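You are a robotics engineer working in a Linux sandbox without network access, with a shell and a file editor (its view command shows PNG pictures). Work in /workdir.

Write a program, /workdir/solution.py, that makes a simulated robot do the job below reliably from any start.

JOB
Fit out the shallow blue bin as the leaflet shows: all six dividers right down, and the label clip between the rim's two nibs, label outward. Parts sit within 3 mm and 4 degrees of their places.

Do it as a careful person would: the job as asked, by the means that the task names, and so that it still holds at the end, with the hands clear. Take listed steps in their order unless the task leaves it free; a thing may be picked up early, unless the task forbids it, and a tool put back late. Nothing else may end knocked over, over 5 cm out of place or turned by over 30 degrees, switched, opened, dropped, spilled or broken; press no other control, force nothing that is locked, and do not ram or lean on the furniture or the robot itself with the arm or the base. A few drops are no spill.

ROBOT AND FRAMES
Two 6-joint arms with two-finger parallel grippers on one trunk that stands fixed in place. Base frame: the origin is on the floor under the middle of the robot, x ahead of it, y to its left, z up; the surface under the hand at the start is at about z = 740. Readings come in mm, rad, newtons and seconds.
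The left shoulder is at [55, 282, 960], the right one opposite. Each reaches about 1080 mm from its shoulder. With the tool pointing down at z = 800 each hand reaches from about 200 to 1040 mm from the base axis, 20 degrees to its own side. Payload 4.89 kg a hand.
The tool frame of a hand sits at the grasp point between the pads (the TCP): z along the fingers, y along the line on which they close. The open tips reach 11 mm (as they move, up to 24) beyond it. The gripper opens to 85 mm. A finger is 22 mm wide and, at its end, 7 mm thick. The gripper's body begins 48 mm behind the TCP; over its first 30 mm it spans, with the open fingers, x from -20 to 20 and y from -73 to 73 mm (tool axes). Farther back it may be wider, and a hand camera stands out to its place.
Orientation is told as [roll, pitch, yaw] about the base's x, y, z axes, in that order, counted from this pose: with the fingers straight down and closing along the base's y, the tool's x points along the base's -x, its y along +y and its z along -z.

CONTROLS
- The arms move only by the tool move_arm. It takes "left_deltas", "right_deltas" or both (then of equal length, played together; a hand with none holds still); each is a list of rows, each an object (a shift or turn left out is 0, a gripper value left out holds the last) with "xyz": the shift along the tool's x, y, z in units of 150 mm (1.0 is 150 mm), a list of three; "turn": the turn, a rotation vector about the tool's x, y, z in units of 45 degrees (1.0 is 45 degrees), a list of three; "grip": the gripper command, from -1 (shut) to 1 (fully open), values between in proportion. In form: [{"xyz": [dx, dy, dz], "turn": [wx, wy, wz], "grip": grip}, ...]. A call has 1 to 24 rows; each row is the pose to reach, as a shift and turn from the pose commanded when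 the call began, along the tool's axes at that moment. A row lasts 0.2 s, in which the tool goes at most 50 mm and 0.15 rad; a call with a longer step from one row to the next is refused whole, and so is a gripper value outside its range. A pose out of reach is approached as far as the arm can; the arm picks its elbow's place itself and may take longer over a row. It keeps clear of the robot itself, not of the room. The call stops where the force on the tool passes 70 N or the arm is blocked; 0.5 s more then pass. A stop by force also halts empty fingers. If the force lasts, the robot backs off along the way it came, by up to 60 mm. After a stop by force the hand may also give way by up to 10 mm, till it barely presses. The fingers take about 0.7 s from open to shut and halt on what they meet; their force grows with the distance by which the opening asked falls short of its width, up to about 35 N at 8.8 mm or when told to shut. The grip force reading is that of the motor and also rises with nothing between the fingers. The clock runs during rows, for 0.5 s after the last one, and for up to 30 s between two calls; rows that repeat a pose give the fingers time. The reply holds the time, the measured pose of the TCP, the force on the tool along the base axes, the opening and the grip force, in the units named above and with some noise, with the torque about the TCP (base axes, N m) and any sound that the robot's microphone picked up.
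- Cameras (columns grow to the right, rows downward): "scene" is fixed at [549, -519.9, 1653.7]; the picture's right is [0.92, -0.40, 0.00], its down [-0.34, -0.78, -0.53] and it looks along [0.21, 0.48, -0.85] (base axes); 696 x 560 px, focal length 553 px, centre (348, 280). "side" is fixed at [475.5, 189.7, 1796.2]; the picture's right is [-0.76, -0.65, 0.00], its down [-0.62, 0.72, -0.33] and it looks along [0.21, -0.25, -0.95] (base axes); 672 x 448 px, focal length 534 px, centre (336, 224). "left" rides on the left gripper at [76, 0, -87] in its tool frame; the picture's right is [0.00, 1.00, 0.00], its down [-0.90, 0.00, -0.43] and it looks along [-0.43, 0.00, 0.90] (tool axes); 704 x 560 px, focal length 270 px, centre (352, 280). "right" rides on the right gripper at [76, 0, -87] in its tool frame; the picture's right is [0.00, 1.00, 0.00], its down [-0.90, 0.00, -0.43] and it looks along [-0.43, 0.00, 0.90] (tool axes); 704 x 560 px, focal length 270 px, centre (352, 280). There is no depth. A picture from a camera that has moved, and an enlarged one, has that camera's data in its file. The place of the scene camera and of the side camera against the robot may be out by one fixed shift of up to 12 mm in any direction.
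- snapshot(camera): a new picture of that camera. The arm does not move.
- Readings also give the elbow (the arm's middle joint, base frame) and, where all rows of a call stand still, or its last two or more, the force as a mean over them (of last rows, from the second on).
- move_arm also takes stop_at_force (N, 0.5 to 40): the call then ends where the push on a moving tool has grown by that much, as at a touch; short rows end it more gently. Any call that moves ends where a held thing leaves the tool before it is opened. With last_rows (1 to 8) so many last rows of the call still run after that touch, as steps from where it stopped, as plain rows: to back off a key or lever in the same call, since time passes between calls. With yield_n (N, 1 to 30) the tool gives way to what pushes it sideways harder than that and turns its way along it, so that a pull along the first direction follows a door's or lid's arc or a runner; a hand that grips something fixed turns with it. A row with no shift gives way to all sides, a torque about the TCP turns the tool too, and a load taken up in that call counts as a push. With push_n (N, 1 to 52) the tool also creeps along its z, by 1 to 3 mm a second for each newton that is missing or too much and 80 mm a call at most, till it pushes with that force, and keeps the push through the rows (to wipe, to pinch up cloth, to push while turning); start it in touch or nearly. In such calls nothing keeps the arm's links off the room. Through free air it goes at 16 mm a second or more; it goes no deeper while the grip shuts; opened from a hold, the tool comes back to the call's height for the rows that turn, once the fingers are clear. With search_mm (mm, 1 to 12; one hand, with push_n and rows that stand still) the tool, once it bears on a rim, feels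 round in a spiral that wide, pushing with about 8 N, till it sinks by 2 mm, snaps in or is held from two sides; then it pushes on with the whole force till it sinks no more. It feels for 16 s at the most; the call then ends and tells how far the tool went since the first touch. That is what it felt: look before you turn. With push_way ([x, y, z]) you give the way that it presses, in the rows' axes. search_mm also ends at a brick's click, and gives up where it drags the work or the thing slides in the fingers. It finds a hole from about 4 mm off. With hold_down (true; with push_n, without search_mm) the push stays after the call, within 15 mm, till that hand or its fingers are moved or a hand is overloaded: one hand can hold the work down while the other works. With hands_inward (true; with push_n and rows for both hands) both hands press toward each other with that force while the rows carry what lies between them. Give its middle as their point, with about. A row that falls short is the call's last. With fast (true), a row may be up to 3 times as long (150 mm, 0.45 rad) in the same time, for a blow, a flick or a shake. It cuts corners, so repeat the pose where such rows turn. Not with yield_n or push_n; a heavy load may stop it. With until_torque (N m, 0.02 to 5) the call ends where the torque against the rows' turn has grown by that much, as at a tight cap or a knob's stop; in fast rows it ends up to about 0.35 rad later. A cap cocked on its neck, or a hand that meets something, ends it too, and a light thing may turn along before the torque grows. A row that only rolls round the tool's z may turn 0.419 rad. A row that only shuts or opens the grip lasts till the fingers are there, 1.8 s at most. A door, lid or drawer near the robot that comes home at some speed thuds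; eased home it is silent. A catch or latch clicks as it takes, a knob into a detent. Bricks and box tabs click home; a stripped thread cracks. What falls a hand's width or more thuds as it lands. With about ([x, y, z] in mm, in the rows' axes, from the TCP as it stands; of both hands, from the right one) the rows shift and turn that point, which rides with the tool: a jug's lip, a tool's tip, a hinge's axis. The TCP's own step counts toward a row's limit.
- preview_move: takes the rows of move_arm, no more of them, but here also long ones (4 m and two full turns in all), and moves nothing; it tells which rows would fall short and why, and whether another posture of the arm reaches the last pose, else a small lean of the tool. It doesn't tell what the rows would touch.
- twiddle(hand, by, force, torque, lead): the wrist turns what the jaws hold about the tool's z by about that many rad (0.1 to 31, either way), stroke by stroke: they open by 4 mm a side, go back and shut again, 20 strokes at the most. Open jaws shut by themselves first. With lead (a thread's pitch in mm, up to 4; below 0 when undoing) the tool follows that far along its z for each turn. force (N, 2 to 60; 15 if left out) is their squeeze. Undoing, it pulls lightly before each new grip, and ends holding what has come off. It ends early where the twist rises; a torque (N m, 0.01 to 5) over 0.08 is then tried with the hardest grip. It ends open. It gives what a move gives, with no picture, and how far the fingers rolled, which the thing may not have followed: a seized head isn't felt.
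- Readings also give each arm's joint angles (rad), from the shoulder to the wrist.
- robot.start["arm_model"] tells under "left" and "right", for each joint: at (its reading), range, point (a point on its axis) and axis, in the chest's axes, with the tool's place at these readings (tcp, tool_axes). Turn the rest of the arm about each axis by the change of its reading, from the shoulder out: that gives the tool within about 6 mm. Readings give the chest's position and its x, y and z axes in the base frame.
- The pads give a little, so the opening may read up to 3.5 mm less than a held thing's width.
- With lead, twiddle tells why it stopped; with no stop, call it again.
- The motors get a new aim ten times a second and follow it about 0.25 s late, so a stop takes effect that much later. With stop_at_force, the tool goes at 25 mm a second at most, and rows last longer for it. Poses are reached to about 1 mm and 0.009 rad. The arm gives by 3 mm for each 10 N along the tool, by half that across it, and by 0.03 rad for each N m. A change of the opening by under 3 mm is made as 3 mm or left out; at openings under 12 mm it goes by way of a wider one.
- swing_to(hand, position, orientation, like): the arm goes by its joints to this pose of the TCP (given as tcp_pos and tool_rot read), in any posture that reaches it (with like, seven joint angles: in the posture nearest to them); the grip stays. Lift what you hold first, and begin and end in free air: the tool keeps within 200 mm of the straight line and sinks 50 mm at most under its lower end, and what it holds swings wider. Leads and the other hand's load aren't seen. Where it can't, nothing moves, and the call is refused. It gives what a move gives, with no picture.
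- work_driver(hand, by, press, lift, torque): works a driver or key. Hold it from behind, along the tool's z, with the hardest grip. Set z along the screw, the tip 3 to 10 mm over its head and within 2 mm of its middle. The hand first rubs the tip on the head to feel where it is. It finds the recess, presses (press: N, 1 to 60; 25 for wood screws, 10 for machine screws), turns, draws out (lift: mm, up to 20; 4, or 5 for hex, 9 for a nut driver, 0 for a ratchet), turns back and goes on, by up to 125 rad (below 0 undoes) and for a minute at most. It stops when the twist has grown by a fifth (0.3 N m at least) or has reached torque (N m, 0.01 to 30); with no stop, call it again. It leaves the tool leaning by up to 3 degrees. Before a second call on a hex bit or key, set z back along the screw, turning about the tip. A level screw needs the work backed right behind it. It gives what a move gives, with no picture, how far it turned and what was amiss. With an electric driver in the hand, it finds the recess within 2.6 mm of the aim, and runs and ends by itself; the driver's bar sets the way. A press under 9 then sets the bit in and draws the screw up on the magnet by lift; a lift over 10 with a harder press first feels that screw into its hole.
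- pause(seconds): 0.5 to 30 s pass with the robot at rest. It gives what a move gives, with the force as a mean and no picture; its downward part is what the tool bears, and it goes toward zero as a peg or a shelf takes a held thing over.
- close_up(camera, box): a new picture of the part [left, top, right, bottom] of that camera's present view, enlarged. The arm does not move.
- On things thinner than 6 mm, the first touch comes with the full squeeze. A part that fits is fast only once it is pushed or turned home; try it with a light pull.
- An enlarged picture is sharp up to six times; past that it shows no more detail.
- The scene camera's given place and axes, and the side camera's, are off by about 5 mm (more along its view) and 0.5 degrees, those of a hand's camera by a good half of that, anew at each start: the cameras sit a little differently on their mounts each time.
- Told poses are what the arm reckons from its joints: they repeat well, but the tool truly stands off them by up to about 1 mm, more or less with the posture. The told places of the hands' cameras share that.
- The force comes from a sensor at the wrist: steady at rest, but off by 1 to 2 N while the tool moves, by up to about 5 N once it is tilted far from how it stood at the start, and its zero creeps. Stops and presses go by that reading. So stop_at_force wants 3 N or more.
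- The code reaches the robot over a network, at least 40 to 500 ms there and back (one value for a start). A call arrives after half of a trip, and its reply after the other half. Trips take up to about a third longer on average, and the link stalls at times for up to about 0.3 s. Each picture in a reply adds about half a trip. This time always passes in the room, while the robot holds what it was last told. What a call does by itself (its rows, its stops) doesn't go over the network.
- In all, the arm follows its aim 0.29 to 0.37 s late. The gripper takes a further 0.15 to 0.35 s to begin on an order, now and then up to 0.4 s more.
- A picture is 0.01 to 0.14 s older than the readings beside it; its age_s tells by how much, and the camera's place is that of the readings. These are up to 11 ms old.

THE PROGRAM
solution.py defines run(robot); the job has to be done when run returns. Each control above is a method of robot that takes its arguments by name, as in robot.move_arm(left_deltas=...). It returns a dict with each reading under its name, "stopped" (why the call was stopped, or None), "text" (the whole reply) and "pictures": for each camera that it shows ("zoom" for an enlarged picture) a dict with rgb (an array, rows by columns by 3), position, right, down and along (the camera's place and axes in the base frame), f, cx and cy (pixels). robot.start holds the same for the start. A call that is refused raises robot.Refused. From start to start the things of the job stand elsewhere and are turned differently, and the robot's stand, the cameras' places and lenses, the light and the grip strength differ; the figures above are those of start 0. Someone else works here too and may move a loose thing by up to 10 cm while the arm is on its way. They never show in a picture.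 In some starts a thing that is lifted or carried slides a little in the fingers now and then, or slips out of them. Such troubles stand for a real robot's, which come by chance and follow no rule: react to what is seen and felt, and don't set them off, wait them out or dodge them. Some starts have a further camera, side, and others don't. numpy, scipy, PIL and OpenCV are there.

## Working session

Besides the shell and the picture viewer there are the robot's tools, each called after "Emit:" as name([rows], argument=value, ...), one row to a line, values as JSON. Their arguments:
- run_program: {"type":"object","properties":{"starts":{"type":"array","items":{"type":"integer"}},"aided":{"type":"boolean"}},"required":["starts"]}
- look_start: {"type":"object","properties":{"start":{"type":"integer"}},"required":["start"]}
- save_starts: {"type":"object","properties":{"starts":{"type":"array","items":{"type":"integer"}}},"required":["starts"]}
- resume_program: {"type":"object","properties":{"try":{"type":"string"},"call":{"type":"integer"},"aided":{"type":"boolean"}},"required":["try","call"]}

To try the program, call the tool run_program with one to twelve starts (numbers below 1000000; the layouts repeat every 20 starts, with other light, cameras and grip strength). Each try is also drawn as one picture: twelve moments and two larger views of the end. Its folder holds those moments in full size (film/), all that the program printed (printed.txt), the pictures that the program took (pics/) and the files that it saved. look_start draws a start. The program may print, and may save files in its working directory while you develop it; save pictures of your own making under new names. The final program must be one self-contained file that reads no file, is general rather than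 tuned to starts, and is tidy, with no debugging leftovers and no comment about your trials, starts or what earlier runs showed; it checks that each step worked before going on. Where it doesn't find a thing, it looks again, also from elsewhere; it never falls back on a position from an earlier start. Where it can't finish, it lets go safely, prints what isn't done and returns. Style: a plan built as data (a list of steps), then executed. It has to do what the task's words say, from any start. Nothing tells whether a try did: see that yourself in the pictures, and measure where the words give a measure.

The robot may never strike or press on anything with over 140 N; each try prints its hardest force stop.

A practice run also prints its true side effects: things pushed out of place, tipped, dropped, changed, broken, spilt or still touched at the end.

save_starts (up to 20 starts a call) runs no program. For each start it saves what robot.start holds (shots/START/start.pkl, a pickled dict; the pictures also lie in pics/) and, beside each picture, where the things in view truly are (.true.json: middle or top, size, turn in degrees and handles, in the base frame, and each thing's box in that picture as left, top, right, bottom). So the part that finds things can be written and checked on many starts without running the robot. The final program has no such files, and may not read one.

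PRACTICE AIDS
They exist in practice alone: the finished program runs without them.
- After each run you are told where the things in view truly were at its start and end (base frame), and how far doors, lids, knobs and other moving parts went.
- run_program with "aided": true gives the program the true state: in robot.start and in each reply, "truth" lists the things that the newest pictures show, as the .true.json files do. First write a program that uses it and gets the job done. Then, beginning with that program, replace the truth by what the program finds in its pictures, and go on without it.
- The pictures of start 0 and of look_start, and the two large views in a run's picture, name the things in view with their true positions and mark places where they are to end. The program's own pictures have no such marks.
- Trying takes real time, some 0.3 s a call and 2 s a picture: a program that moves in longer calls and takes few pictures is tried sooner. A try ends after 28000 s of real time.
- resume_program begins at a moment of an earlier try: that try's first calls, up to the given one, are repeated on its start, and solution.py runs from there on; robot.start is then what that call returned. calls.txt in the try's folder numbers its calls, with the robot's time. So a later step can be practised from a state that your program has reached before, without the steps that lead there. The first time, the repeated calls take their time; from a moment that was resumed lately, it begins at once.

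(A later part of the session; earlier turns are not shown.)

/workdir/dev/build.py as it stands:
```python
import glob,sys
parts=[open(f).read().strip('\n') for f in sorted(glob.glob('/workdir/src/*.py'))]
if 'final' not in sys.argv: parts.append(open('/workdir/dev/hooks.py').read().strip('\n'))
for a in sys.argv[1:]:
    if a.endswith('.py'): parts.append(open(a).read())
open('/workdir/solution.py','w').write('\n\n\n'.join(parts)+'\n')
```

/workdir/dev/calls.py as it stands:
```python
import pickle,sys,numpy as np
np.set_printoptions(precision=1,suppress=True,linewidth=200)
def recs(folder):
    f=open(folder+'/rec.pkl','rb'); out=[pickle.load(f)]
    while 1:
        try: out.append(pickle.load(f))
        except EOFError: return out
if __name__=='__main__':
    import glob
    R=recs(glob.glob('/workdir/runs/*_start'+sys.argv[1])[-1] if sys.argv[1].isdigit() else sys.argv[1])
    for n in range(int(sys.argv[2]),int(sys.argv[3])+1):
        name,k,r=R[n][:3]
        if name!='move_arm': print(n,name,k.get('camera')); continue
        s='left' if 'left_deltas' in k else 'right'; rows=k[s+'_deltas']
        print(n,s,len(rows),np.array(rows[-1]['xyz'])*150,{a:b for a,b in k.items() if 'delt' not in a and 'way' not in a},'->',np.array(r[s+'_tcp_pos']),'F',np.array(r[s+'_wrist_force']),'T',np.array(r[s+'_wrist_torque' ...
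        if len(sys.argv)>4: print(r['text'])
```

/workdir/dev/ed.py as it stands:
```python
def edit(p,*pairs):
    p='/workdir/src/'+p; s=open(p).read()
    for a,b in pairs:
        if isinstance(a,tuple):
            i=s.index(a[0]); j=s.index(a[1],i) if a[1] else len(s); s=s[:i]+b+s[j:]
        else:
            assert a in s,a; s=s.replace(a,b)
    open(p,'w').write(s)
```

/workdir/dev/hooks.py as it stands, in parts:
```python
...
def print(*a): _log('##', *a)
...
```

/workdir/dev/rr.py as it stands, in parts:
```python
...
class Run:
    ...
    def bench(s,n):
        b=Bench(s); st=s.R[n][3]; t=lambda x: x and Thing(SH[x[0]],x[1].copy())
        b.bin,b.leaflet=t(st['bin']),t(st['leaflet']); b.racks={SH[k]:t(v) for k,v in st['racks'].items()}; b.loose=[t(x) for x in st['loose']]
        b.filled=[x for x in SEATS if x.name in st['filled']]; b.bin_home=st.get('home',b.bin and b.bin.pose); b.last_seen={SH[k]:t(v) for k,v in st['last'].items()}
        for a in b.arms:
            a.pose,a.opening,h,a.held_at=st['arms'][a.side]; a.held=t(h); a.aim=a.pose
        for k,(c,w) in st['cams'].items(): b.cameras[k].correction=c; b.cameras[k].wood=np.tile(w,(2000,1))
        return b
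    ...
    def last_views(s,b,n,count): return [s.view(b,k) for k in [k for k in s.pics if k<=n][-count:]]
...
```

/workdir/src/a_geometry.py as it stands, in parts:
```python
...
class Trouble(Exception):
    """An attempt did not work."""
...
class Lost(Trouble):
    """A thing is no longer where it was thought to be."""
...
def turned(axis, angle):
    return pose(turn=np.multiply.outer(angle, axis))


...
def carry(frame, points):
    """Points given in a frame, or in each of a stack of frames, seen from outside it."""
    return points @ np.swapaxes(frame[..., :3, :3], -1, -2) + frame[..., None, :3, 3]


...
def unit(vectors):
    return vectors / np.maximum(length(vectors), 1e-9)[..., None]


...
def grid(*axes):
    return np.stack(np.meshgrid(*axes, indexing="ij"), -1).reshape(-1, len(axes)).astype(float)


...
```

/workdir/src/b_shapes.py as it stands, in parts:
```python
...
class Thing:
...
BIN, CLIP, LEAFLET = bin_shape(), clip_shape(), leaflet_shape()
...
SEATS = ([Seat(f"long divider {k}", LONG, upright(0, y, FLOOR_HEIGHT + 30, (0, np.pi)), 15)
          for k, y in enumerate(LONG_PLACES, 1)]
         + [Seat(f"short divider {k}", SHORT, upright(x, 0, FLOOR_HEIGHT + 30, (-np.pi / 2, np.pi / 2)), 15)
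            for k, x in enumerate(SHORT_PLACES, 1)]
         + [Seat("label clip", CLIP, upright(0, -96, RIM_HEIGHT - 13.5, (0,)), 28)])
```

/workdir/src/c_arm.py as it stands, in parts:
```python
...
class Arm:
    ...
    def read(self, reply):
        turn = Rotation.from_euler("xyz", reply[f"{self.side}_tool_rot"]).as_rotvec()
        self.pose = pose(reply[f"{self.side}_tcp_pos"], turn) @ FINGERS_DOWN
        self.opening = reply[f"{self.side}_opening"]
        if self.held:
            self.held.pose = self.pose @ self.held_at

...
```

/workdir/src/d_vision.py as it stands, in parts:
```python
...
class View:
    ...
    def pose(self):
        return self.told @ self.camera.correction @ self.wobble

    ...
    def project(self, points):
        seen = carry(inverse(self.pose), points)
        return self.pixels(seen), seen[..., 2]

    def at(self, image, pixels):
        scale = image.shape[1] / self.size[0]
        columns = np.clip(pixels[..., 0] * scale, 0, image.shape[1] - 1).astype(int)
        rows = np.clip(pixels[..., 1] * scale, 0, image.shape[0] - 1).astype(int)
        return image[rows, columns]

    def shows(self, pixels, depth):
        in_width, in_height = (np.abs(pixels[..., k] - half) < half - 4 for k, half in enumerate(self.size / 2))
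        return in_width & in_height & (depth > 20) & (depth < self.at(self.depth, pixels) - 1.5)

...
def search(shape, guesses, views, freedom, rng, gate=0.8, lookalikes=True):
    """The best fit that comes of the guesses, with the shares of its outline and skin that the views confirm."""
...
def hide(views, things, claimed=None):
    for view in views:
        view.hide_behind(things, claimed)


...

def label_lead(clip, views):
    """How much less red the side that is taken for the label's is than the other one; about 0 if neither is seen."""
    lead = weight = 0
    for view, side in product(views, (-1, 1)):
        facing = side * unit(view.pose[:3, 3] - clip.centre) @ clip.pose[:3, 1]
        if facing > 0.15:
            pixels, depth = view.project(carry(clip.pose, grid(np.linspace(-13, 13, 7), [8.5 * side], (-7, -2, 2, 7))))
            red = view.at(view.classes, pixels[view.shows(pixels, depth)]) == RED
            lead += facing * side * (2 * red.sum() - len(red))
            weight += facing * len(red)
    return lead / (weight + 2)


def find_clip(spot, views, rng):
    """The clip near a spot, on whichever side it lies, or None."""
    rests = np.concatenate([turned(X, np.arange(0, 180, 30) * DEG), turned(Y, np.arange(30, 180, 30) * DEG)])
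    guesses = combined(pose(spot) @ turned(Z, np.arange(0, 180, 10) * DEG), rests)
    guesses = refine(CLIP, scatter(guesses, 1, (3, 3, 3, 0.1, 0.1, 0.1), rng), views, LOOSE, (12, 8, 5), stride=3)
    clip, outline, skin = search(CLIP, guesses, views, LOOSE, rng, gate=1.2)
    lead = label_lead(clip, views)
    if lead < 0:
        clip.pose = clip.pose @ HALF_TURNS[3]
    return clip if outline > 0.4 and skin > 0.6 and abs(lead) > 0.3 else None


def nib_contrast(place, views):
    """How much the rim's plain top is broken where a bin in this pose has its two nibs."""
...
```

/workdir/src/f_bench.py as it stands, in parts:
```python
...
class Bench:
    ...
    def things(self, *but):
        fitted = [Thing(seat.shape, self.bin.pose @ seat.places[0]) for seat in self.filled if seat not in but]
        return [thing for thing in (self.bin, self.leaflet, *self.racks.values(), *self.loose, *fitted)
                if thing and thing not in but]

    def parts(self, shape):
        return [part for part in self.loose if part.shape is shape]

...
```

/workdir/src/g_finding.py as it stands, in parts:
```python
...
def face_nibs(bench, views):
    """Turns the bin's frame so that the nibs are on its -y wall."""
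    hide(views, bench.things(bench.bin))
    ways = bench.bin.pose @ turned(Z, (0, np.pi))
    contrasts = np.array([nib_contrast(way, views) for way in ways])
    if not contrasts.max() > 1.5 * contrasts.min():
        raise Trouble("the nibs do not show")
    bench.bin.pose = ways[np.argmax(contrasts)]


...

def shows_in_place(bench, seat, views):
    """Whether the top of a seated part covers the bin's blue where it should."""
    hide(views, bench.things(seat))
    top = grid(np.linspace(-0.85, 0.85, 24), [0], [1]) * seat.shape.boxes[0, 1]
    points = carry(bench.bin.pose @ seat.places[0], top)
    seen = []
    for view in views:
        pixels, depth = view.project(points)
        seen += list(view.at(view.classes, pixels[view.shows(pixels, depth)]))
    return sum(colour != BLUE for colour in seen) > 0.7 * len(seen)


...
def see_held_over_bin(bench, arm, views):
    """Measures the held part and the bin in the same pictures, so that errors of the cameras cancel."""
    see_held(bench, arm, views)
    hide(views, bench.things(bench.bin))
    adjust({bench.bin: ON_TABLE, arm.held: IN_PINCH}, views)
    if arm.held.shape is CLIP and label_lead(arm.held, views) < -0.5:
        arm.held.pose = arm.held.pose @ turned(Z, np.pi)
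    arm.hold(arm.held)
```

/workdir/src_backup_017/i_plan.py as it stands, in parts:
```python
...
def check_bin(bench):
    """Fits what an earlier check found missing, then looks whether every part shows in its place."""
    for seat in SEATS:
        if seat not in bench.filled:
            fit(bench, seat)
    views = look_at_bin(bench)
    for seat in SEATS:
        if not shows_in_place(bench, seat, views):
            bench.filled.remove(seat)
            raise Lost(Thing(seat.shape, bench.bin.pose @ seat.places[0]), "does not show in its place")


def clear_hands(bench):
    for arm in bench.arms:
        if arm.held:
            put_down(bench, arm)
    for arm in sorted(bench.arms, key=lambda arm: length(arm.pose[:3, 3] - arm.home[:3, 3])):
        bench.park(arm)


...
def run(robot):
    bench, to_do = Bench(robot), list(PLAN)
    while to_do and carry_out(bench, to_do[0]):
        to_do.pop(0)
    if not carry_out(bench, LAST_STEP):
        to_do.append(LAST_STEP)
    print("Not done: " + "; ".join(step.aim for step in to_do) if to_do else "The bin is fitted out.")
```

```bash
cd /workdir && cat > dev/same.py <<'EOF'
import sys,os,glob
os.environ['OMP_NUM_THREADS']=os.environ['OPENBLAS_NUM_THREADS']='1'
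sys.path[:0]=['/workdir','/workdir/dev']
import numpy as np,cv2,solution
from calls import recs
cv2.setNumThreads(1)
def flat(x):
    if isinstance(x,dict): return [v for k in sorted(x) for v in flat(x[k])]
    if isinstance(x,(list,tuple)): return [v for y in x for v in flat(y)]
    return [] if isinstance(x,str) else [float(x)]
class R:
    class Refused(Exception): pass
    def __init__(s,f):
        s.R=list(recs(f)); s.start=s.R[0]; s.n=0; s.worst=0
        files=sorted((p for p in glob.glob(f+'/pics/*.png') if not os.path.basename(p).startswith('000_')),key=lambda p:int(os.path.basename(p).split('_')[0]))
        pics=[n for n in range(1,len(s.R)) if s.R[n][0] in('snapshot','close_up')]; s.file=dict(zip(pics[::-1],files[::-1]))
    def __getattr__(s,name):
        def call(**k):
            s.n+=1; n,k0,r,_=s.R[s.n]; a,b=flat(k),flat(k0)
            assert n==name and len(a)==len(b),(s.n,n,name,s.worst)
            if a: s.worst=max(s.worst,np.abs(np.subtract(a,b)).max())
            for p in r['pictures'].values():
                if s.n in s.file: p['rgb']=cv2.imread(s.file[s.n])[...,::-1]
            return r
        return call
for n in sys.argv[1:]:
    r=R('/workdir/runs/'+n); solution.run(r); print(n,'calls',r.n,'of',len(r.R)-1,'worst difference',r.worst)
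EOF
(python dev/same.py 017_start143 017_start142 > /tmp/s1.txt 2>&1 &  python dev/same.py 017_start146 017_start151 > /tmp/s2.txt 2>&1; wait); cat /tmp/s1.txt /tmp/s2.txt | cut -c1-160
```

```text
fit long divider 1: the long divider slipped out of the fingers
fit long divider 2: the long divider did not come between the fingers
fit long divider 2: the long divider lay where no hand could grip it
The bin is fitted out.
017_start143 calls 316 of 316 worst difference 0
fit label clip: the label clip is not where it was seen
The bin is fitted out.
017_start142 calls 244 of 244 worst difference 5.968558980384842e-13
fit long divider 2: the long divider lay where no hand could grip it
fit short divider 3: the short divider did not enter its place
The bin is fitted out.
017_start146 calls 303 of 303 worst difference 0
fit long divider 2: the long divider did not enter its place
fit short divider 1: the short divider did not go right down
fit short divider 3: the short divider slipped out of the fingers
fit short divider 3: the short divider did not go right down
The bin is fitted out.
017_start151 calls 293 of 293 worst difference 7.673861546209082e-13
```

```bash
cd /workdir && python dev/build.py final && grep -nE "open\(|pickle|_log|imwrite|truth|development" solution.py; grep -n "#" solution.py | grep -v -- "-----" | cut -c1-150
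```

```text
133:WOOD, GREY, GLARE, BLUE, YELLOW, RED = 1, 2, 4, 8, 16, 32  # a pixel may pass for several
144:    boxes: np.ndarray  # solid boxes: lower and upper corner
145:    edges: np.ndarray  # samples along the edges: place, direction, and the normals of the two faces
146:    skin: np.ndarray  # places that show the colour
147:    lookalikes: np.ndarray  # moves that leave the outline much the same
148:    sides: np.ndarray = None  # level edges by which a standing shape is found, as pairs of ends
149:    bare: bool = False  # whether only its outline against other colours is to be matched
150:    printed: bool = False  # whether it bears lines and pictures that could pass for parts
298:    places: np.ndarray  # the right poses of the part, in the bin's frame
299:    push: float  # N
312:LOW_HEIGHT = 40  # over the table: clear of the racks
313:SAFE_HEIGHT = 102  # clear of everything but the leaflet
314:CARRY_HEIGHT = 122  # clear even if the load sinks in the fingers
315:SAG = 35  # by how much it may sink
316:GIVE = 0.45  # mm by which the hand stays behind its aim for each N
510:        self.correction = np.eye(4)  # from the told pose to the true one
511:        self.glare = 0  # the share of its latest pictures that was over-exposed
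512:        self.wood = np.array([[38, 0.25, 20]])  # samples of the table's hue, saturation and chroma
1026:PAD_CENTRE = 12  # behind the fingertips
1028:PITCHES = (0, -10, 10, -20, 20, -32, 32, -45, 45)  # degrees
1033:    tool: np.ndarray  # in the thing's frame
1138:        self.last_seen = {}  # by shape: a lost part as it was last known
```

Emit:
run_program(starts=[152,153,154,155,156,157,158,159,160,161,162,163])

```text
start 152: the program ran to its end; ended at 578 s after 257 calls; force stops 0; side effects: none; picture: runs/018_start152/film.png
truly, at the start (base frame, mm): shallow kitting bin middle [892.0, 115.0, 778.0], turned -96.0 degrees; long divider middle [860.0, 398.0, 774.0], turned 0.0 degrees; long divider middle [841.0, 294.0, 770.0], turned -1.0 degrees; short divider middle [860.0, -125.0, 774.0], turned 0.0 degrees; short divider middle [860.0, -175.0, 774.0], turned 0.0 degrees; short divider middle [860.0, -225.0, 774.0], turned 0.0 degrees; short divider middle [860.0, -275.0, 774.0], turned 0.0 degrees; label clip middle [812.0, 547.0, 756.0], turned -48.0 degrees
truly, at the end (base frame, mm): shallow kitting bin middle [874.0, 84.0, 778.0], turned -73.0 degrees; long divider middle [844.0, 75.0, 774.0], turned 107.0 degrees; long divider middle [904.0, 93.0, 774.0], turned 107.0 degrees; short divider middle [899.0, 3.0, 774.0], turned 17.0 degrees; short divider middle [850.0, 166.0, 774.0], turned 17.0 degrees; short divider middle [866.0, 111.0, 774.0], turned 17.0 degrees; short divider middle [883.0, 57.0, 774.0], turned 17.0 degrees; label clip middle [782.0, 55.0, 799.0], turned -73.0 degrees
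The bin is fitted out.

start 153: the program ran to its end; ended at 480 s after 247 calls; force stops 0; side effects: none; picture: runs/018_start153/film.png
truly, at the start (base frame, mm): shallow kitting bin middle [815.0, 34.0, 778.0], turned 162.0 degrees; long divider middle [926.0, 325.0, 770.0], turned -13.0 degrees; long divider middle [814.0, 212.0, 770.0], turned 4.0 degrees; short divider middle [810.0, -225.0, 774.0], turned 0.0 degrees; short divider middle [810.0, -275.0, 774.0], turned 0.0 degrees; short divider middle [810.0, -325.0, 774.0], turned 0.0 degrees; short divider middle [810.0, -375.0, 774.0], turned 0.0 degrees; label clip middle [805.0, 465.0, 756.0], turned -111.0 degrees
truly, at the end (base frame, mm): shallow kitting bin middle [816.0, 34.0, 778.0], turned 162.0 degrees; long divider middle [806.0, 4.0, 774.0], turned -18.0 degrees; long divider middle [825.0, 63.0, 774.0], turned -18.0 degrees; short divider middle [896.0, 7.0, 774.0], turned -108.0 degrees; short divider middle [842.0, 25.0, 774.0], turned -108.0 degrees; short divider middle [788.0, 42.0, 774.0], turned 72.0 degrees; short divider middle [735.0, 61.0, 774.0], turned 72.0 degrees; label clip middle [845.0, 126.0, 799.0], turned 162.0 degrees
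fit long divider 2: the long divider slipped out of the fingers
The bin is fitted out.

start 154: the program ran to its end; ended at 463 s after 232 calls; force stops 0; side effects: none; picture: runs/018_start154/film.png
truly, at the start (base frame, mm): shallow kitting bin middle [713.0, -23.0, 778.0], turned 106.0 degrees; long divider middle [766.0, 248.0, 774.0], turned 0.0 degrees; long divider middle [747.0, 170.0, 770.0], turned 1.0 degrees; short divider middle [760.0, -275.0, 774.0], turned 0.0 degrees; short divider middle [760.0, -325.0, 774.0], turned 0.0 degrees; short divider middle [760.0, -375.0, 774.0], turned 0.0 degrees; short divider middle [760.0, -425.0, 774.0], turned 0.0 degrees; label clip middle [672.0, 316.0, 756.0], turned 84.0 degrees
truly, at the end (base frame, mm): shallow kitting bin middle [713.0, -22.0, 778.0], turned 106.0 degrees; long divider middle [743.0, -14.0, 774.0], turned -74.0 degrees; long divider middle [683.0, -31.0, 774.0], turned -74.0 degrees; short divider middle [737.0, -104.0, 774.0], turned 16.0 degrees; short divider middle [721.0, -49.0, 774.0], turned 16.0 degrees; short divider middle [705.0, 5.0, 774.0], turned 16.0 degrees; short divider middle [689.0, 60.0, 774.0], turned 16.0 degrees; label clip middle [805.0, 4.0, 799.0], turned 106.0 degrees
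The bin is fitted out.

start 155: the program ran to its end; ended at 531 s after 246 calls; force stops 0; side effects: none; picture: runs/018_start155/film.png
truly, at the start (base frame, mm): shallow kitting bin middle [656.0, 122.0, 778.0], turned 46.0 degrees; long divider middle [631.0, 356.0, 770.0], turned -7.0 degrees; long divider middle [660.0, 392.0, 774.0], turned 0.0 degrees; short divider middle [660.0, -75.0, 774.0], turned 0.0 degrees; short divider middle [660.0, -125.0, 774.0], turned 0.0 degrees; short divider middle [660.0, -175.0, 774.0], turned 0.0 degrees; short divider middle [660.0, -225.0, 774.0], turned 0.0 degrees; label clip middle [558.0, 521.0, 756.0], turned 27.0 degrees
truly, at the end (base frame, mm): shallow kitting bin middle [641.0, 124.0, 778.0], turned 35.0 degrees; long divider middle [624.0, 149.0, 774.0], turned 35.0 degrees; long divider middle [659.0, 98.0, 774.0], turned 35.0 degrees; short divider middle [571.0, 76.0, 774.0], turned -55.0 degrees; short divider middle [618.0, 108.0, 774.0], turned -55.0 degrees; short divider middle [664.0, 139.0, 774.0], turned -55.0 degrees; short divider middle [711.0, 172.0, 774.0], turned -55.0 degrees; label clip middle [696.0, 44.0, 799.0], turned 35.0 degrees
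The bin is fitted out.

start 156: the program ran to its end; ended at 510 s after 242 calls; force stops 0; side effects: none; picture: runs/018_start156/film.png
truly, at the start (base frame, mm): shallow kitting bin middle [803.0, 130.0, 778.0], turned -78.0 degrees; long divider middle [759.0, 484.0, 770.0], turned 15.0 degrees; long divider middle [879.0, 329.0, 770.0], turned 3.0 degrees; short divider middle [810.0, -75.0, 774.0], turned 0.0 degrees; short divider middle [810.0, -125.0, 774.0], turned 0.0 degrees; short divider middle [810.0, -175.0, 774.0], turned 0.0 degrees; short divider middle [810.0, -225.0, 774.0], turned 0.0 degrees; label clip middle [741.0, 564.0, 756.0], turned 91.0 degrees
truly, at the end (base frame, mm): shallow kitting bin middle [804.0, 130.0, 778.0], turned -78.0 degrees; long divider middle [774.0, 125.0, 774.0], turned -78.0 degrees; long divider middle [835.0, 137.0, 774.0], turned -78.0 degrees; short divider middle [787.0, 214.0, 774.0], turned 12.0 degrees; short divider middle [798.0, 159.0, 774.0], turned 12.0 degrees; short divider middle [810.0, 103.0, 774.0], turned -168.0 degrees; short divider middle [822.0, 47.0, 774.0], turned 12.0 degrees; label clip middle [711.0, 111.0, 799.0], turned -78.0 degrees
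fit long divider 2: the long divider slipped out of the fingers
The bin is fitted out.

start 157: the program ran to its end; ended at 586 s after 263 calls; force stops 0; side effects: none; picture: runs/018_start157/film.png
truly, at the start (base frame, mm): shallow kitting bin middle [825.0, 32.0, 778.0], turned 80.0 degrees; long divider middle [810.0, 298.0, 774.0], turned 0.0 degrees; long divider middle [810.0, 242.0, 774.0], turned 0.0 degrees; short divider middle [810.0, -225.0, 774.0], turned 0.0 degrees; short divider middle [810.0, -275.0, 774.0], turned 0.0 degrees; short divider middle [810.0, -325.0, 774.0], turned 0.0 degrees; short divider middle [810.0, -375.0, 774.0], turned 0.0 degrees; label clip middle [796.0, 396.0, 756.0], turned -73.0 degrees
truly, at the end (base frame, mm): shallow kitting bin middle [827.0, 33.0, 778.0], turned 103.0 degrees; long divider middle [797.0, 26.0, 774.0], turned 103.0 degrees; long divider middle [858.0, 40.0, 774.0], turned -77.0 degrees; short divider middle [847.0, -50.0, 774.0], turned 13.0 degrees; short divider middle [834.0, 5.0, 774.0], turned 13.0 degrees; short divider middle [821.0, 61.0, 774.0], turned -167.0 degrees; short divider middle [808.0, 117.0, 774.0], turned 13.0 degrees; label clip middle [921.0, 55.0, 799.0], turned 104.0 degrees
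fit short divider 3: the short divider did not enter its place
The bin is fitted out.

start 158: the program ran to its end; ended at 465 s after 228 calls; force stops 0; side effects: none; picture: runs/018_start158/film.png
truly, at the start (base frame, mm): shallow kitting bin middle [734.0, -77.0, 778.0], turned 89.0 degrees; long divider middle [674.0, 144.0, 770.0], turned -1.0 degrees; long divider middle [710.0, 192.0, 774.0], turned 0.0 degrees; short divider middle [710.0, -275.0, 774.0], turned 0.0 degrees; short divider middle [710.0, -325.0, 774.0], turned 0.0 degrees; short divider middle [710.0, -375.0, 774.0], turned 0.0 degrees; short divider middle [710.0, -425.0, 774.0], turned 0.0 degrees; label clip middle [794.0, 356.0, 756.0], turned 114.0 degrees
truly, at the end (base frame, mm): shallow kitting bin middle [735.0, -77.0, 778.0], turned 89.0 degrees; long divider middle [766.0, -78.0, 774.0], turned 89.0 degrees; long divider middle [704.0, -77.0, 774.0], turned 89.0 degrees; short divider middle [735.0, -163.0, 774.0], turned -1.0 degrees; short divider middle [735.0, -106.0, 774.0], turned -1.0 degrees; short divider middle [736.0, -48.0, 774.0], turned -1.0 degrees; short divider middle [737.0, 8.0, 774.0], turned -1.0 degrees; label clip middle [831.0, -79.0, 799.0], turned 88.0 degrees
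The bin is fitted out.

start 159: the program ran to its end; ended at 526 s after 244 calls; force stops 0; side effects: none; picture: runs/018_start159/film.png
truly, at the start (base frame, mm): shallow kitting bin middle [691.0, 118.0, 778.0], turned -138.0 degrees; long divider middle [698.0, 435.0, 770.0], turned -5.0 degrees; long divider middle [660.0, 342.0, 774.0], turned 0.0 degrees; short divider middle [660.0, -125.0, 774.0], turned 0.0 degrees; short divider middle [660.0, -175.0, 774.0], turned 0.0 degrees; short divider middle [660.0, -225.0, 774.0], turned 0.0 degrees; short divider middle [660.0, -275.0, 774.0], turned 0.0 degrees; label clip middle [697.0, 541.0, 756.0], turned -155.0 degrees
truly, at the end (base frame, mm): shallow kitting bin middle [660.0, 89.0, 778.0], turned -138.0 degrees; long divider middle [681.0, 66.0, 774.0], turned 42.0 degrees; long divider middle [639.0, 112.0, 774.0], turned 42.0 degrees; short divider middle [724.0, 146.0, 774.0], turned -48.0 degrees; short divider middle [681.0, 108.0, 774.0], turned -48.0 degrees; short divider middle [640.0, 70.0, 774.0], turned -48.0 degrees; short divider middle [597.0, 32.0, 774.0], turned -48.0 degrees; label clip middle [596.0, 160.0, 799.0], turned -138.0 degrees
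The bin is fitted out.

start 160: the program ran to its end; ended at 632 s after 266 calls; force stops 0; side effects: none; picture: runs/018_start160/film.png
truly, at the start (base frame, mm): shallow kitting bin middle [764.0, 69.0, 778.0], turned 167.0 degrees; long divider middle [742.0, 244.0, 770.0], turned -2.0 degrees; long divider middle [760.0, 292.0, 774.0], turned 0.0 degrees; short divider middle [760.0, -175.0, 774.0], turned 0.0 degrees; short divider middle [760.0, -225.0, 774.0], turned 0.0 degrees; short divider middle [760.0, -275.0, 774.0], turned 0.0 degrees; short divider middle [760.0, -325.0, 774.0], turned 0.0 degrees; label clip middle [681.0, 415.0, 756.0], turned 86.0 degrees
truly, at the end (base frame, mm): shallow kitting bin middle [765.0, 68.0, 778.0], turned 167.0 degrees; long divider middle [772.0, 98.0, 774.0], turned -13.0 degrees; long divider middle [758.0, 38.0, 774.0], turned -13.0 degrees; short divider middle [848.0, 48.0, 774.0], turned 77.0 degrees; short divider middle [793.0, 62.0, 774.0], turned 77.0 degrees; short divider middle [738.0, 74.0, 774.0], turned 77.0 degrees; short divider middle [682.0, 87.0, 774.0], turned 77.0 degrees; label clip middle [788.0, 161.0, 799.0], turned -13.0 degrees
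fit label clip: the label clip cannot be seated as it is held
The bin is fitted out.

start 161: the program ran to its end; ended at 594 s after 277 calls; force stops 0; side effects: none; picture: runs/018_start161/film.png
truly, at the start (base frame, mm): shallow kitting bin middle [855.0, 113.0, 778.0], turned 25.0 degrees; long divider middle [888.0, 426.0, 770.0], turned -6.0 degrees; long divider middle [860.0, 342.0, 774.0], turned 0.0 degrees; short divider middle [860.0, -125.0, 774.0], turned 0.0 degrees; short divider middle [860.0, -175.0, 774.0], turned 0.0 degrees; short divider middle [860.0, -225.0, 774.0], turned 0.0 degrees; short divider middle [860.0, -275.0, 774.0], turned 0.0 degrees; label clip middle [697.0, 408.0, 756.0], turned 158.0 degrees
truly, at the end (base frame, mm): shallow kitting bin middle [857.0, 112.0, 778.0], turned 25.0 degrees; long divider middle [845.0, 140.0, 774.0], turned 25.0 degrees; long divider middle [871.0, 84.0, 774.0], turned 25.0 degrees; short divider middle [780.0, 76.0, 774.0], turned 115.0 degrees; short divider middle [832.0, 100.0, 774.0], turned 115.0 degrees; short divider middle [884.0, 124.0, 774.0], turned 115.0 degrees; short divider middle [935.0, 148.0, 774.0], turned 115.0 degrees; label clip middle [899.0, 25.0, 799.0], turned 25.0 degrees
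fit long divider 2: the long divider slipped out of the fingers
The bin is fitted out.

start 162: the program ran to its end; ended at 532 s after 237 calls; force stops 0; side effects: none; picture: runs/018_start162/film.png
truly, at the start (base frame, mm): shallow kitting bin middle [880.0, 67.0, 778.0], turned -45.0 degrees; long divider middle [808.0, 382.0, 770.0], turned 14.0 degrees; long divider middle [837.0, 255.0, 765.0], turned 0.0 degrees; short divider middle [860.0, -175.0, 774.0], turned 0.0 degrees; short divider middle [860.0, -225.0, 774.0], turned 0.0 degrees; short divider middle [860.0, -275.0, 774.0], turned 0.0 degrees; short divider middle [860.0, -325.0, 774.0], turned 0.0 degrees; label clip middle [791.0, 471.0, 756.0], turned 43.0 degrees
truly, at the end (base frame, mm): shallow kitting bin middle [882.0, 67.0, 778.0], turned -45.0 degrees; long divider middle [860.0, 45.0, 774.0], turned -45.0 degrees; long divider middle [903.0, 89.0, 774.0], turned -45.0 degrees; short divider middle [821.0, 127.0, 774.0], turned 45.0 degrees; short divider middle [861.0, 87.0, 774.0], turned 45.0 degrees; short divider middle [902.0, 47.0, 774.0], turned 46.0 degrees; short divider middle [942.0, 7.0, 774.0], turned 46.0 degrees; label clip middle [815.0, -2.0, 799.0], turned -44.0 degrees
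fit short divider 3: the short divider did not enter its place
The bin is fitted out.

start 163: the program ran to its end; ended at 466 s after 249 calls; force stops 0; side effects: none; picture: runs/018_start163/film.png
truly, at the start (base frame, mm): shallow kitting bin middle [834.0, 37.0, 778.0], turned -2.0 degrees; long divider middle [810.0, 298.0, 774.0], turned 0.0 degrees; long divider middle [799.0, 179.0, 770.0], turned -1.0 degrees; short divider middle [810.0, -225.0, 774.0], turned 0.0 degrees; short divider middle [810.0, -275.0, 774.0], turned 0.0 degrees; short divider middle [810.0, -325.0, 774.0], turned 0.0 degrees; short divider middle [810.0, -375.0, 774.0], turned 0.0 degrees; label clip middle [825.0, 385.0, 756.0], turned 151.0 degrees
truly, at the end (base frame, mm): shallow kitting bin middle [836.0, 38.0, 778.0], turned -25.0 degrees; long divider middle [822.0, 10.0, 774.0], turned -25.0 degrees; long divider middle [849.0, 66.0, 774.0], turned -25.0 degrees; short divider middle [759.0, 75.0, 774.0], turned 65.0 degrees; short divider middle [810.0, 50.0, 774.0], turned 65.0 degrees; short divider middle [862.0, 26.0, 774.0], turned 65.0 degrees; short divider middle [912.0, 1.0, 774.0], turned 65.0 degrees; label clip middle [795.0, -49.0, 799.0], turned -25.0 degrees
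The bin is fitted out.
```

```bash
cd /workdir && ls runs/018_start160/pics/*.png | xargs -n1 basename | tr '\n' ' '; python dev/build.py; cat dev/u6.py
```

```text
000_left.png 000_right.png 000_scene.png 000_side.png 001_scene.png 002_right.png 003_left.png 004_side.png 008_left.png 011_left.png 013_left.png 018_right.png 020_right.png 023_right.png 027_right.png 030_right.png 032_right.png 036_left.png 038_left.png 041_left.png 045_scene.png 046_right.png 047_left.png 048_side.png 051_left.png 053_left.png 056_left.png 059_zoom.png 061_zoom.png 064_zoom.png 068_left.png 076_zoom.png 077_left.png 080_zoom.png 081_left.png 086_zoom.png 087_left.png 097_left.png 106_zoom.png 107_left.png 110_zoom.png 111_left.png 116_zoom.png 117_left.png 127_right.png 137_zoom.png 138_right.png 141_zoom.png 142_right.png 146_zoom.png 147_right.png 157_right.png 164_zoom.png 165_right.png 168_zoom.png 169_right.png 173_zoom.png 174_right.png 184_right.png 192_zoom.png 193_right.png 195_zoom.png 196_right.png 200_zoom.png 201_right.png 210_right.png 218_zoom.png 219_right.png 222_zoom.png 223_right.png 228_zoom.png 229_right.png 238_left.png 246_zoom.png 247_left.png 250_zoom.png 251_left.png 257_zoom.png 259_zoom.png 260_left.png 262_right.png 271_zoom.png 273_zoom.png 274_right.png 276_left.png 285_zoom.png 286_left.png 288_zoom.png 289_left.png 293_zoom.png 294_left.png 304_left.png 306_left.png 308_left.png from rr import *
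R=Run(sys.argv[1]); n=int(sys.argv[2]); b=R.bench(n); views=R.last_views(b,n,int(sys.argv[3]) if len(sys.argv)>3 else 3)
print({k.name:desc(v) for k,v in b.racks.items()})
sheet([draw(v,[],0.7) for v in views]+[draw(v,[],0.7,True) for v in views],len(views))
```

Emit:
run_program(starts=[160])

```text
start 160: the program ran to its end; ended at 581 s after 248 calls; force stops 0; side effects: none; picture: runs/019_start160/film.png
truly, at the start (base frame, mm): shallow kitting bin middle [764.0, 69.0, 778.0], turned 167.0 degrees; long divider middle [742.0, 244.0, 770.0], turned -2.0 degrees; long divider middle [760.0, 292.0, 774.0], turned 0.0 degrees; short divider middle [760.0, -175.0, 774.0], turned 0.0 degrees; short divider middle [760.0, -225.0, 774.0], turned 0.0 degrees; short divider middle [760.0, -275.0, 774.0], turned 0.0 degrees; short divider middle [760.0, -325.0, 774.0], turned 0.0 degrees; label clip middle [681.0, 415.0, 756.0], turned 86.0 degrees
truly, at the end (base frame, mm): shallow kitting bin middle [758.0, 70.0, 778.0], turned 167.0 degrees; long divider middle [765.0, 100.0, 774.0], turned -13.0 degrees; long divider middle [750.0, 39.0, 774.0], turned -13.0 degrees; short divider middle [841.0, 50.0, 774.0], turned -103.0 degrees; short divider middle [785.0, 63.0, 774.0], turned 77.0 degrees; short divider middle [730.0, 76.0, 774.0], turned 77.0 degrees; short divider middle [674.0, 89.0, 774.0], turned 77.0 degrees; label clip middle [779.0, 164.0, 799.0], turned 167.0 degrees
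```

```bash
cd /workdir && python - <<'EOF'
import cv2,glob,numpy as np
ims=[]
for n in ('059','061','064','246','247','250','251','257','285','286','288','289'):
    f=glob.glob(f'runs/018_start160/pics/{n}_*.png')[0]; im=cv2.resize(cv2.imread(f),(440,350),interpolation=cv2.INTER_AREA); cv2.putText(im,n,(5,25),0,.8,(0,255,0),2); ims.append(im)
cv2.imwrite('view/a.png',np.vstack([np.hstack(ims[k:k+4]) for k in (0,4,8)]))
EOF
```

```text
(no output)
```

View /workdir/view/a.png

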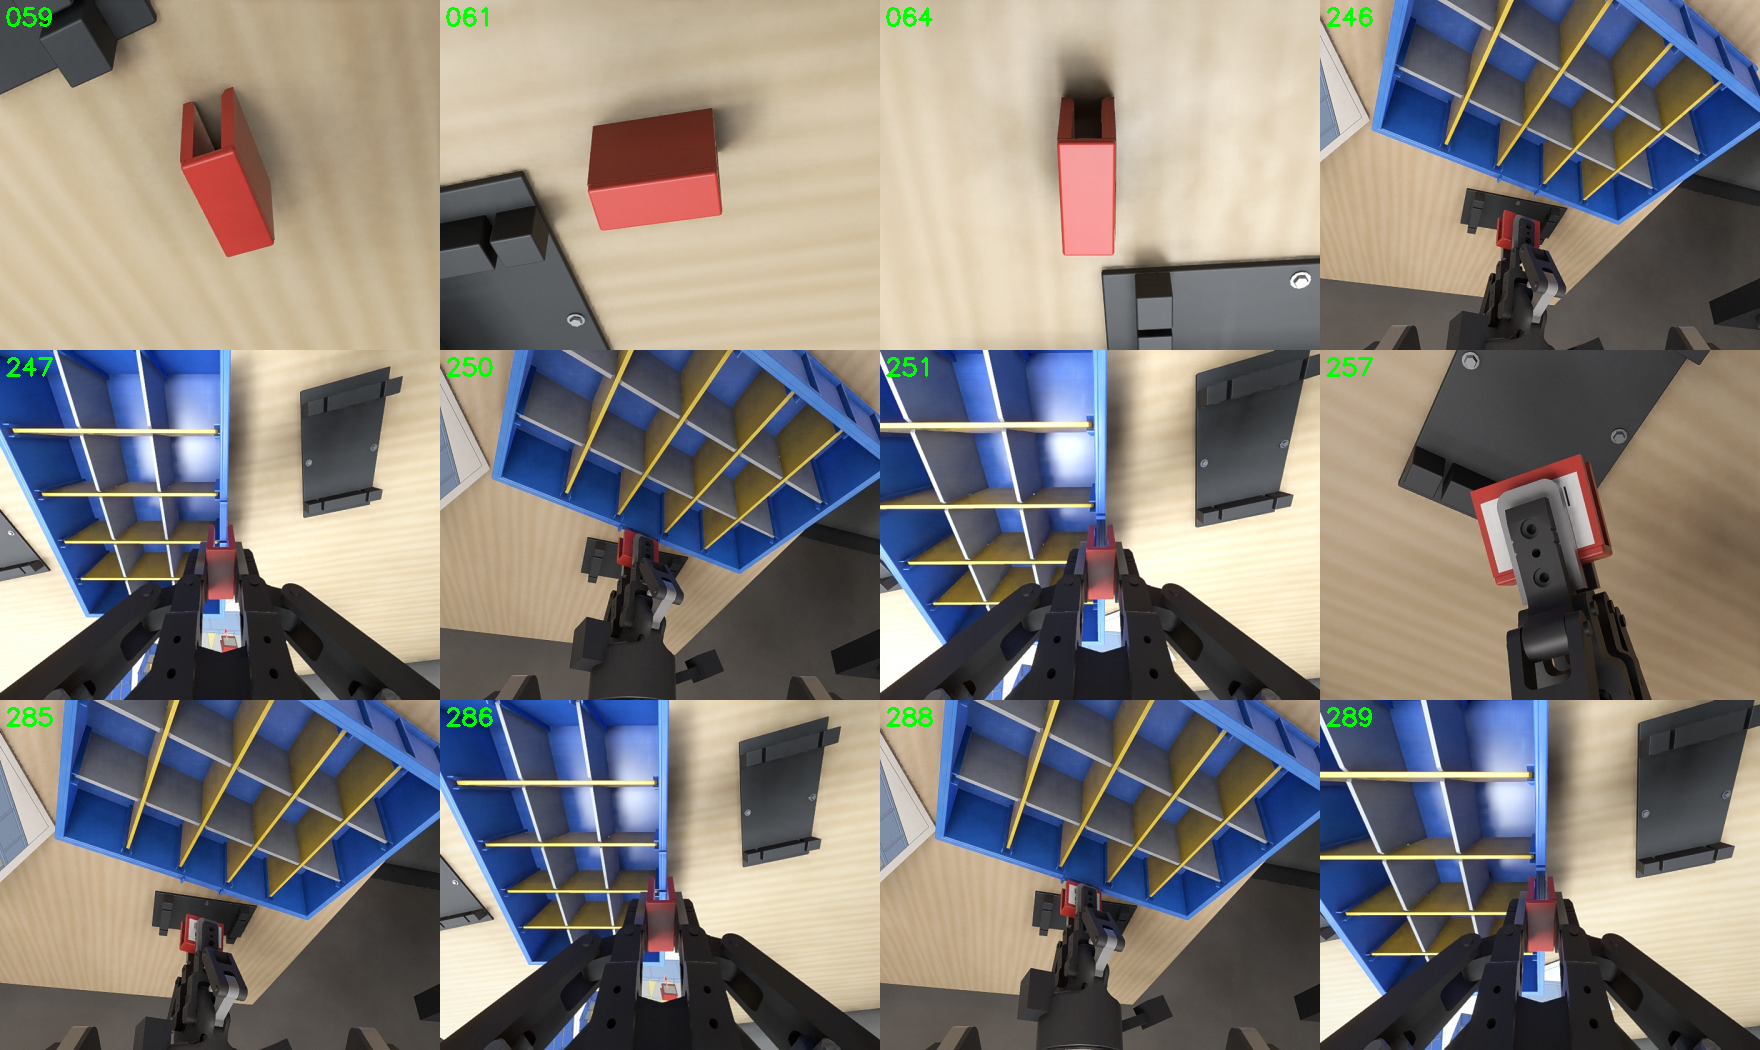

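```bash
cd /workdir && cat > /tmp/e5.py <<'EOF'
import sys; sys.path.insert(0,'/workdir/dev')
from ed import edit
edit('d_vision.py',
 (('def label_lead(', 'def find_clip('), '''def redness(view, points):
    """How red those of the points are that the view shows."""
    pixels, depth = view.project(points)
    red, green, _ = view.at(view.rgb, pixels[view.shows(pixels, depth)]).T.astype(float)
    return (red - green) / (red + green + 20)


def label_lead(clip, views):
    """Near 1 if the label is on the side where the pose has it, near -1 if not, and 0 if neither side is seen."""
    field = grid(np.linspace(-13, 13, 7), [8.5], (-7, -2, 2, 7))
    border = np.r_[grid((-18.5, 18.5), [8.5], (-12, -6, 0, 6, 12)), grid((-14, -7, 0, 7, 14), [8.5], (-14, 14))]
    lead = weight = 0
    for view, side in product(views, (-1, 1)):
        facing = side * unit(view.pose[:3, 3] - clip.centre) @ clip.pose[:3, 1]
        inner, outer = (redness(view, carry(clip.pose, points * (1, side, 1))) for points in (field, border))
        if facing > 0.15 and len(outer) > 3:
            plain = inner > np.percentile(outer, 75) / 2
            lead += facing * side * (2 * plain.sum() - len(plain))
            weight += facing * len(plain)
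    return lead / (weight + 2)


'''))
edit('g_finding.py',
 ('''    if arm.held.shape is CLIP and label_lead(arm.held, views) < -0.5:
        arm.held.pose = arm.held.pose @ turned(Z, np.pi)
''',''))
EOF
python /tmp/e5.py && cat > dev/lab.py <<'EOF'
from rr import *
import re
new=label_lead
s=open('/workdir/src_backup_017/d_vision.py').read(); exec(s[s.index('def label_lead'):s.index('def find_clip')]); old=label_lead
F=[];E=[];N=[]
for f in sorted(glob.glob('/workdir/runs/01[2-9]*/rec.pkl')):
    name=f.split('/')[-2]; log=open(f.replace('rec.pkl','log.txt')).read()
    try: r=Run(name)
    except Exception as e: print(name,e); continue
    for m in re.finditer(r'(\d+)\s+find_clip -> label',log):
        n=int(m[1])
        if n+1>=len(r.R) or (name=='015_start112' and n>300) or n not in r.file: continue
        b=r.bench(n+1); clip=b.parts(CLIP)
        if not clip: continue
        v=r.last_views(b,n,3); hide(v,b.things(clip[0])); F.append((round(new(clip[0],v),2),round(old(clip[0],v),2),name,n))
    if 'is fitted out' in log:
        n=r.pics[-1]; b=r.bench(len(r.R)-1); v=r.last_views(b,n,3); hide(v,b.things(SEATS[-1])); c=Thing(CLIP,b.bin.pose@SEATS[-1].places[0])
        E.append((round(new(c,v),2),round(old(c,v),2),name))
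for L in (F,E):
    print(len(L)); print(*[' '.join(map(str,x)) for x in sorted(L)[:8]],sep='\n'); print('old worst',min(x[1] for x in L))
EOF
cd dev && python lab.py
```

```text
71
0.85 0.93 012_start53 50
0.85 0.94 012_start51 48
0.85 0.94 016_start57 49
0.87 0.87 013_start109 50
0.89 0.48 013_start100 49
0.89 0.89 013_start104 47
0.89 0.89 013_start106 48
0.89 0.89 015_start116 48
old worst 0.35
51
0.56 0.54 012_start56
0.72 0.01 013_start105
0.75 0.64 017_start145
0.78 0.42 015_start116
0.81 -0.23 012_start65
0.83 0.1 012_start52
0.83 0.89 015_start123
0.84 0.78 017_start146
old worst -0.23
```

```bash
cd /workdir && cat > /tmp/e6.py <<'EOF'
import sys; sys.path.insert(0,'/workdir/dev')
from ed import edit
edit('i_plan.py',
 (('''        if not shows_in_place''', 'def clear_hands'), '''        part = Thing(seat.shape, bench.bin.pose @ seat.places[0])
        hide(views, bench.things(seat))
        if not shows_in_place(part, views):
            bench.filled.remove(seat)
            raise Lost(part, "does not show in its place")
        if part.shape is CLIP and label_lead(part, views) < 0.2:
            raise Trouble("the label does not show on the outside")


'''))
edit('g_finding.py',
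 (('def shows_in_place(', '    seen = []\n    for view in views:\n        pixels, depth = view.project(points)'), '''def shows_in_place(part, views):
    """Whether the top of a seated part covers the bin's blue where it should."""
    points = carry(part.pose, grid(np.linspace(-0.85, 0.85, 24), [0], [1]) * part.shape.boxes[0, 1])
'''))
EOF
python /tmp/e6.py && python dev/build.py && cat > dev/nib.py <<'EOF'
from rr import *
import re
L=[]
for f in sorted(glob.glob('/workdir/runs/01[2-9]*/rec.pkl')):
    name=f.split('/')[-2]; log=open(f.replace('rec.pkl','log.txt')).read(); r=Run(name)
    m=re.search(r'(\d+)\s+face_nibs',log)
    if not m: continue
    n=int(m[1]); b=r.bench(n+1)
    try: v=r.last_views(b,n,6)
    except KeyError: continue
    hide(v,[b.leaflet]); c=[nib_contrast(w,v) for w in b.bin.pose@turned(Z,(0,np.pi))]; L.append((round(c[0]/c[1],2),np.round(c,1).tolist(),name,log.count('nibs do not')))
print(len(L),sum(x[3] for x in L),*sorted(L)[:6],sep='\n')
EOF
cd dev && python nib.py
```

```text
56
0
(np.float64(8.16), [42.8, 5.2], '015_start119', 0)
(np.float64(9.37), [71.1, 7.6], '013_start102', 0)
(np.float64(9.96), [51.1, 5.1], '013_start107', 0)
(np.float64(11.26), [57.2, 5.1], '017_start147', 0)
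(np.float64(11.32), [48.6, 4.3], '016_start112', 0)
(np.float64(11.35), [68.5, 6.0], '017_start145', 0)
```

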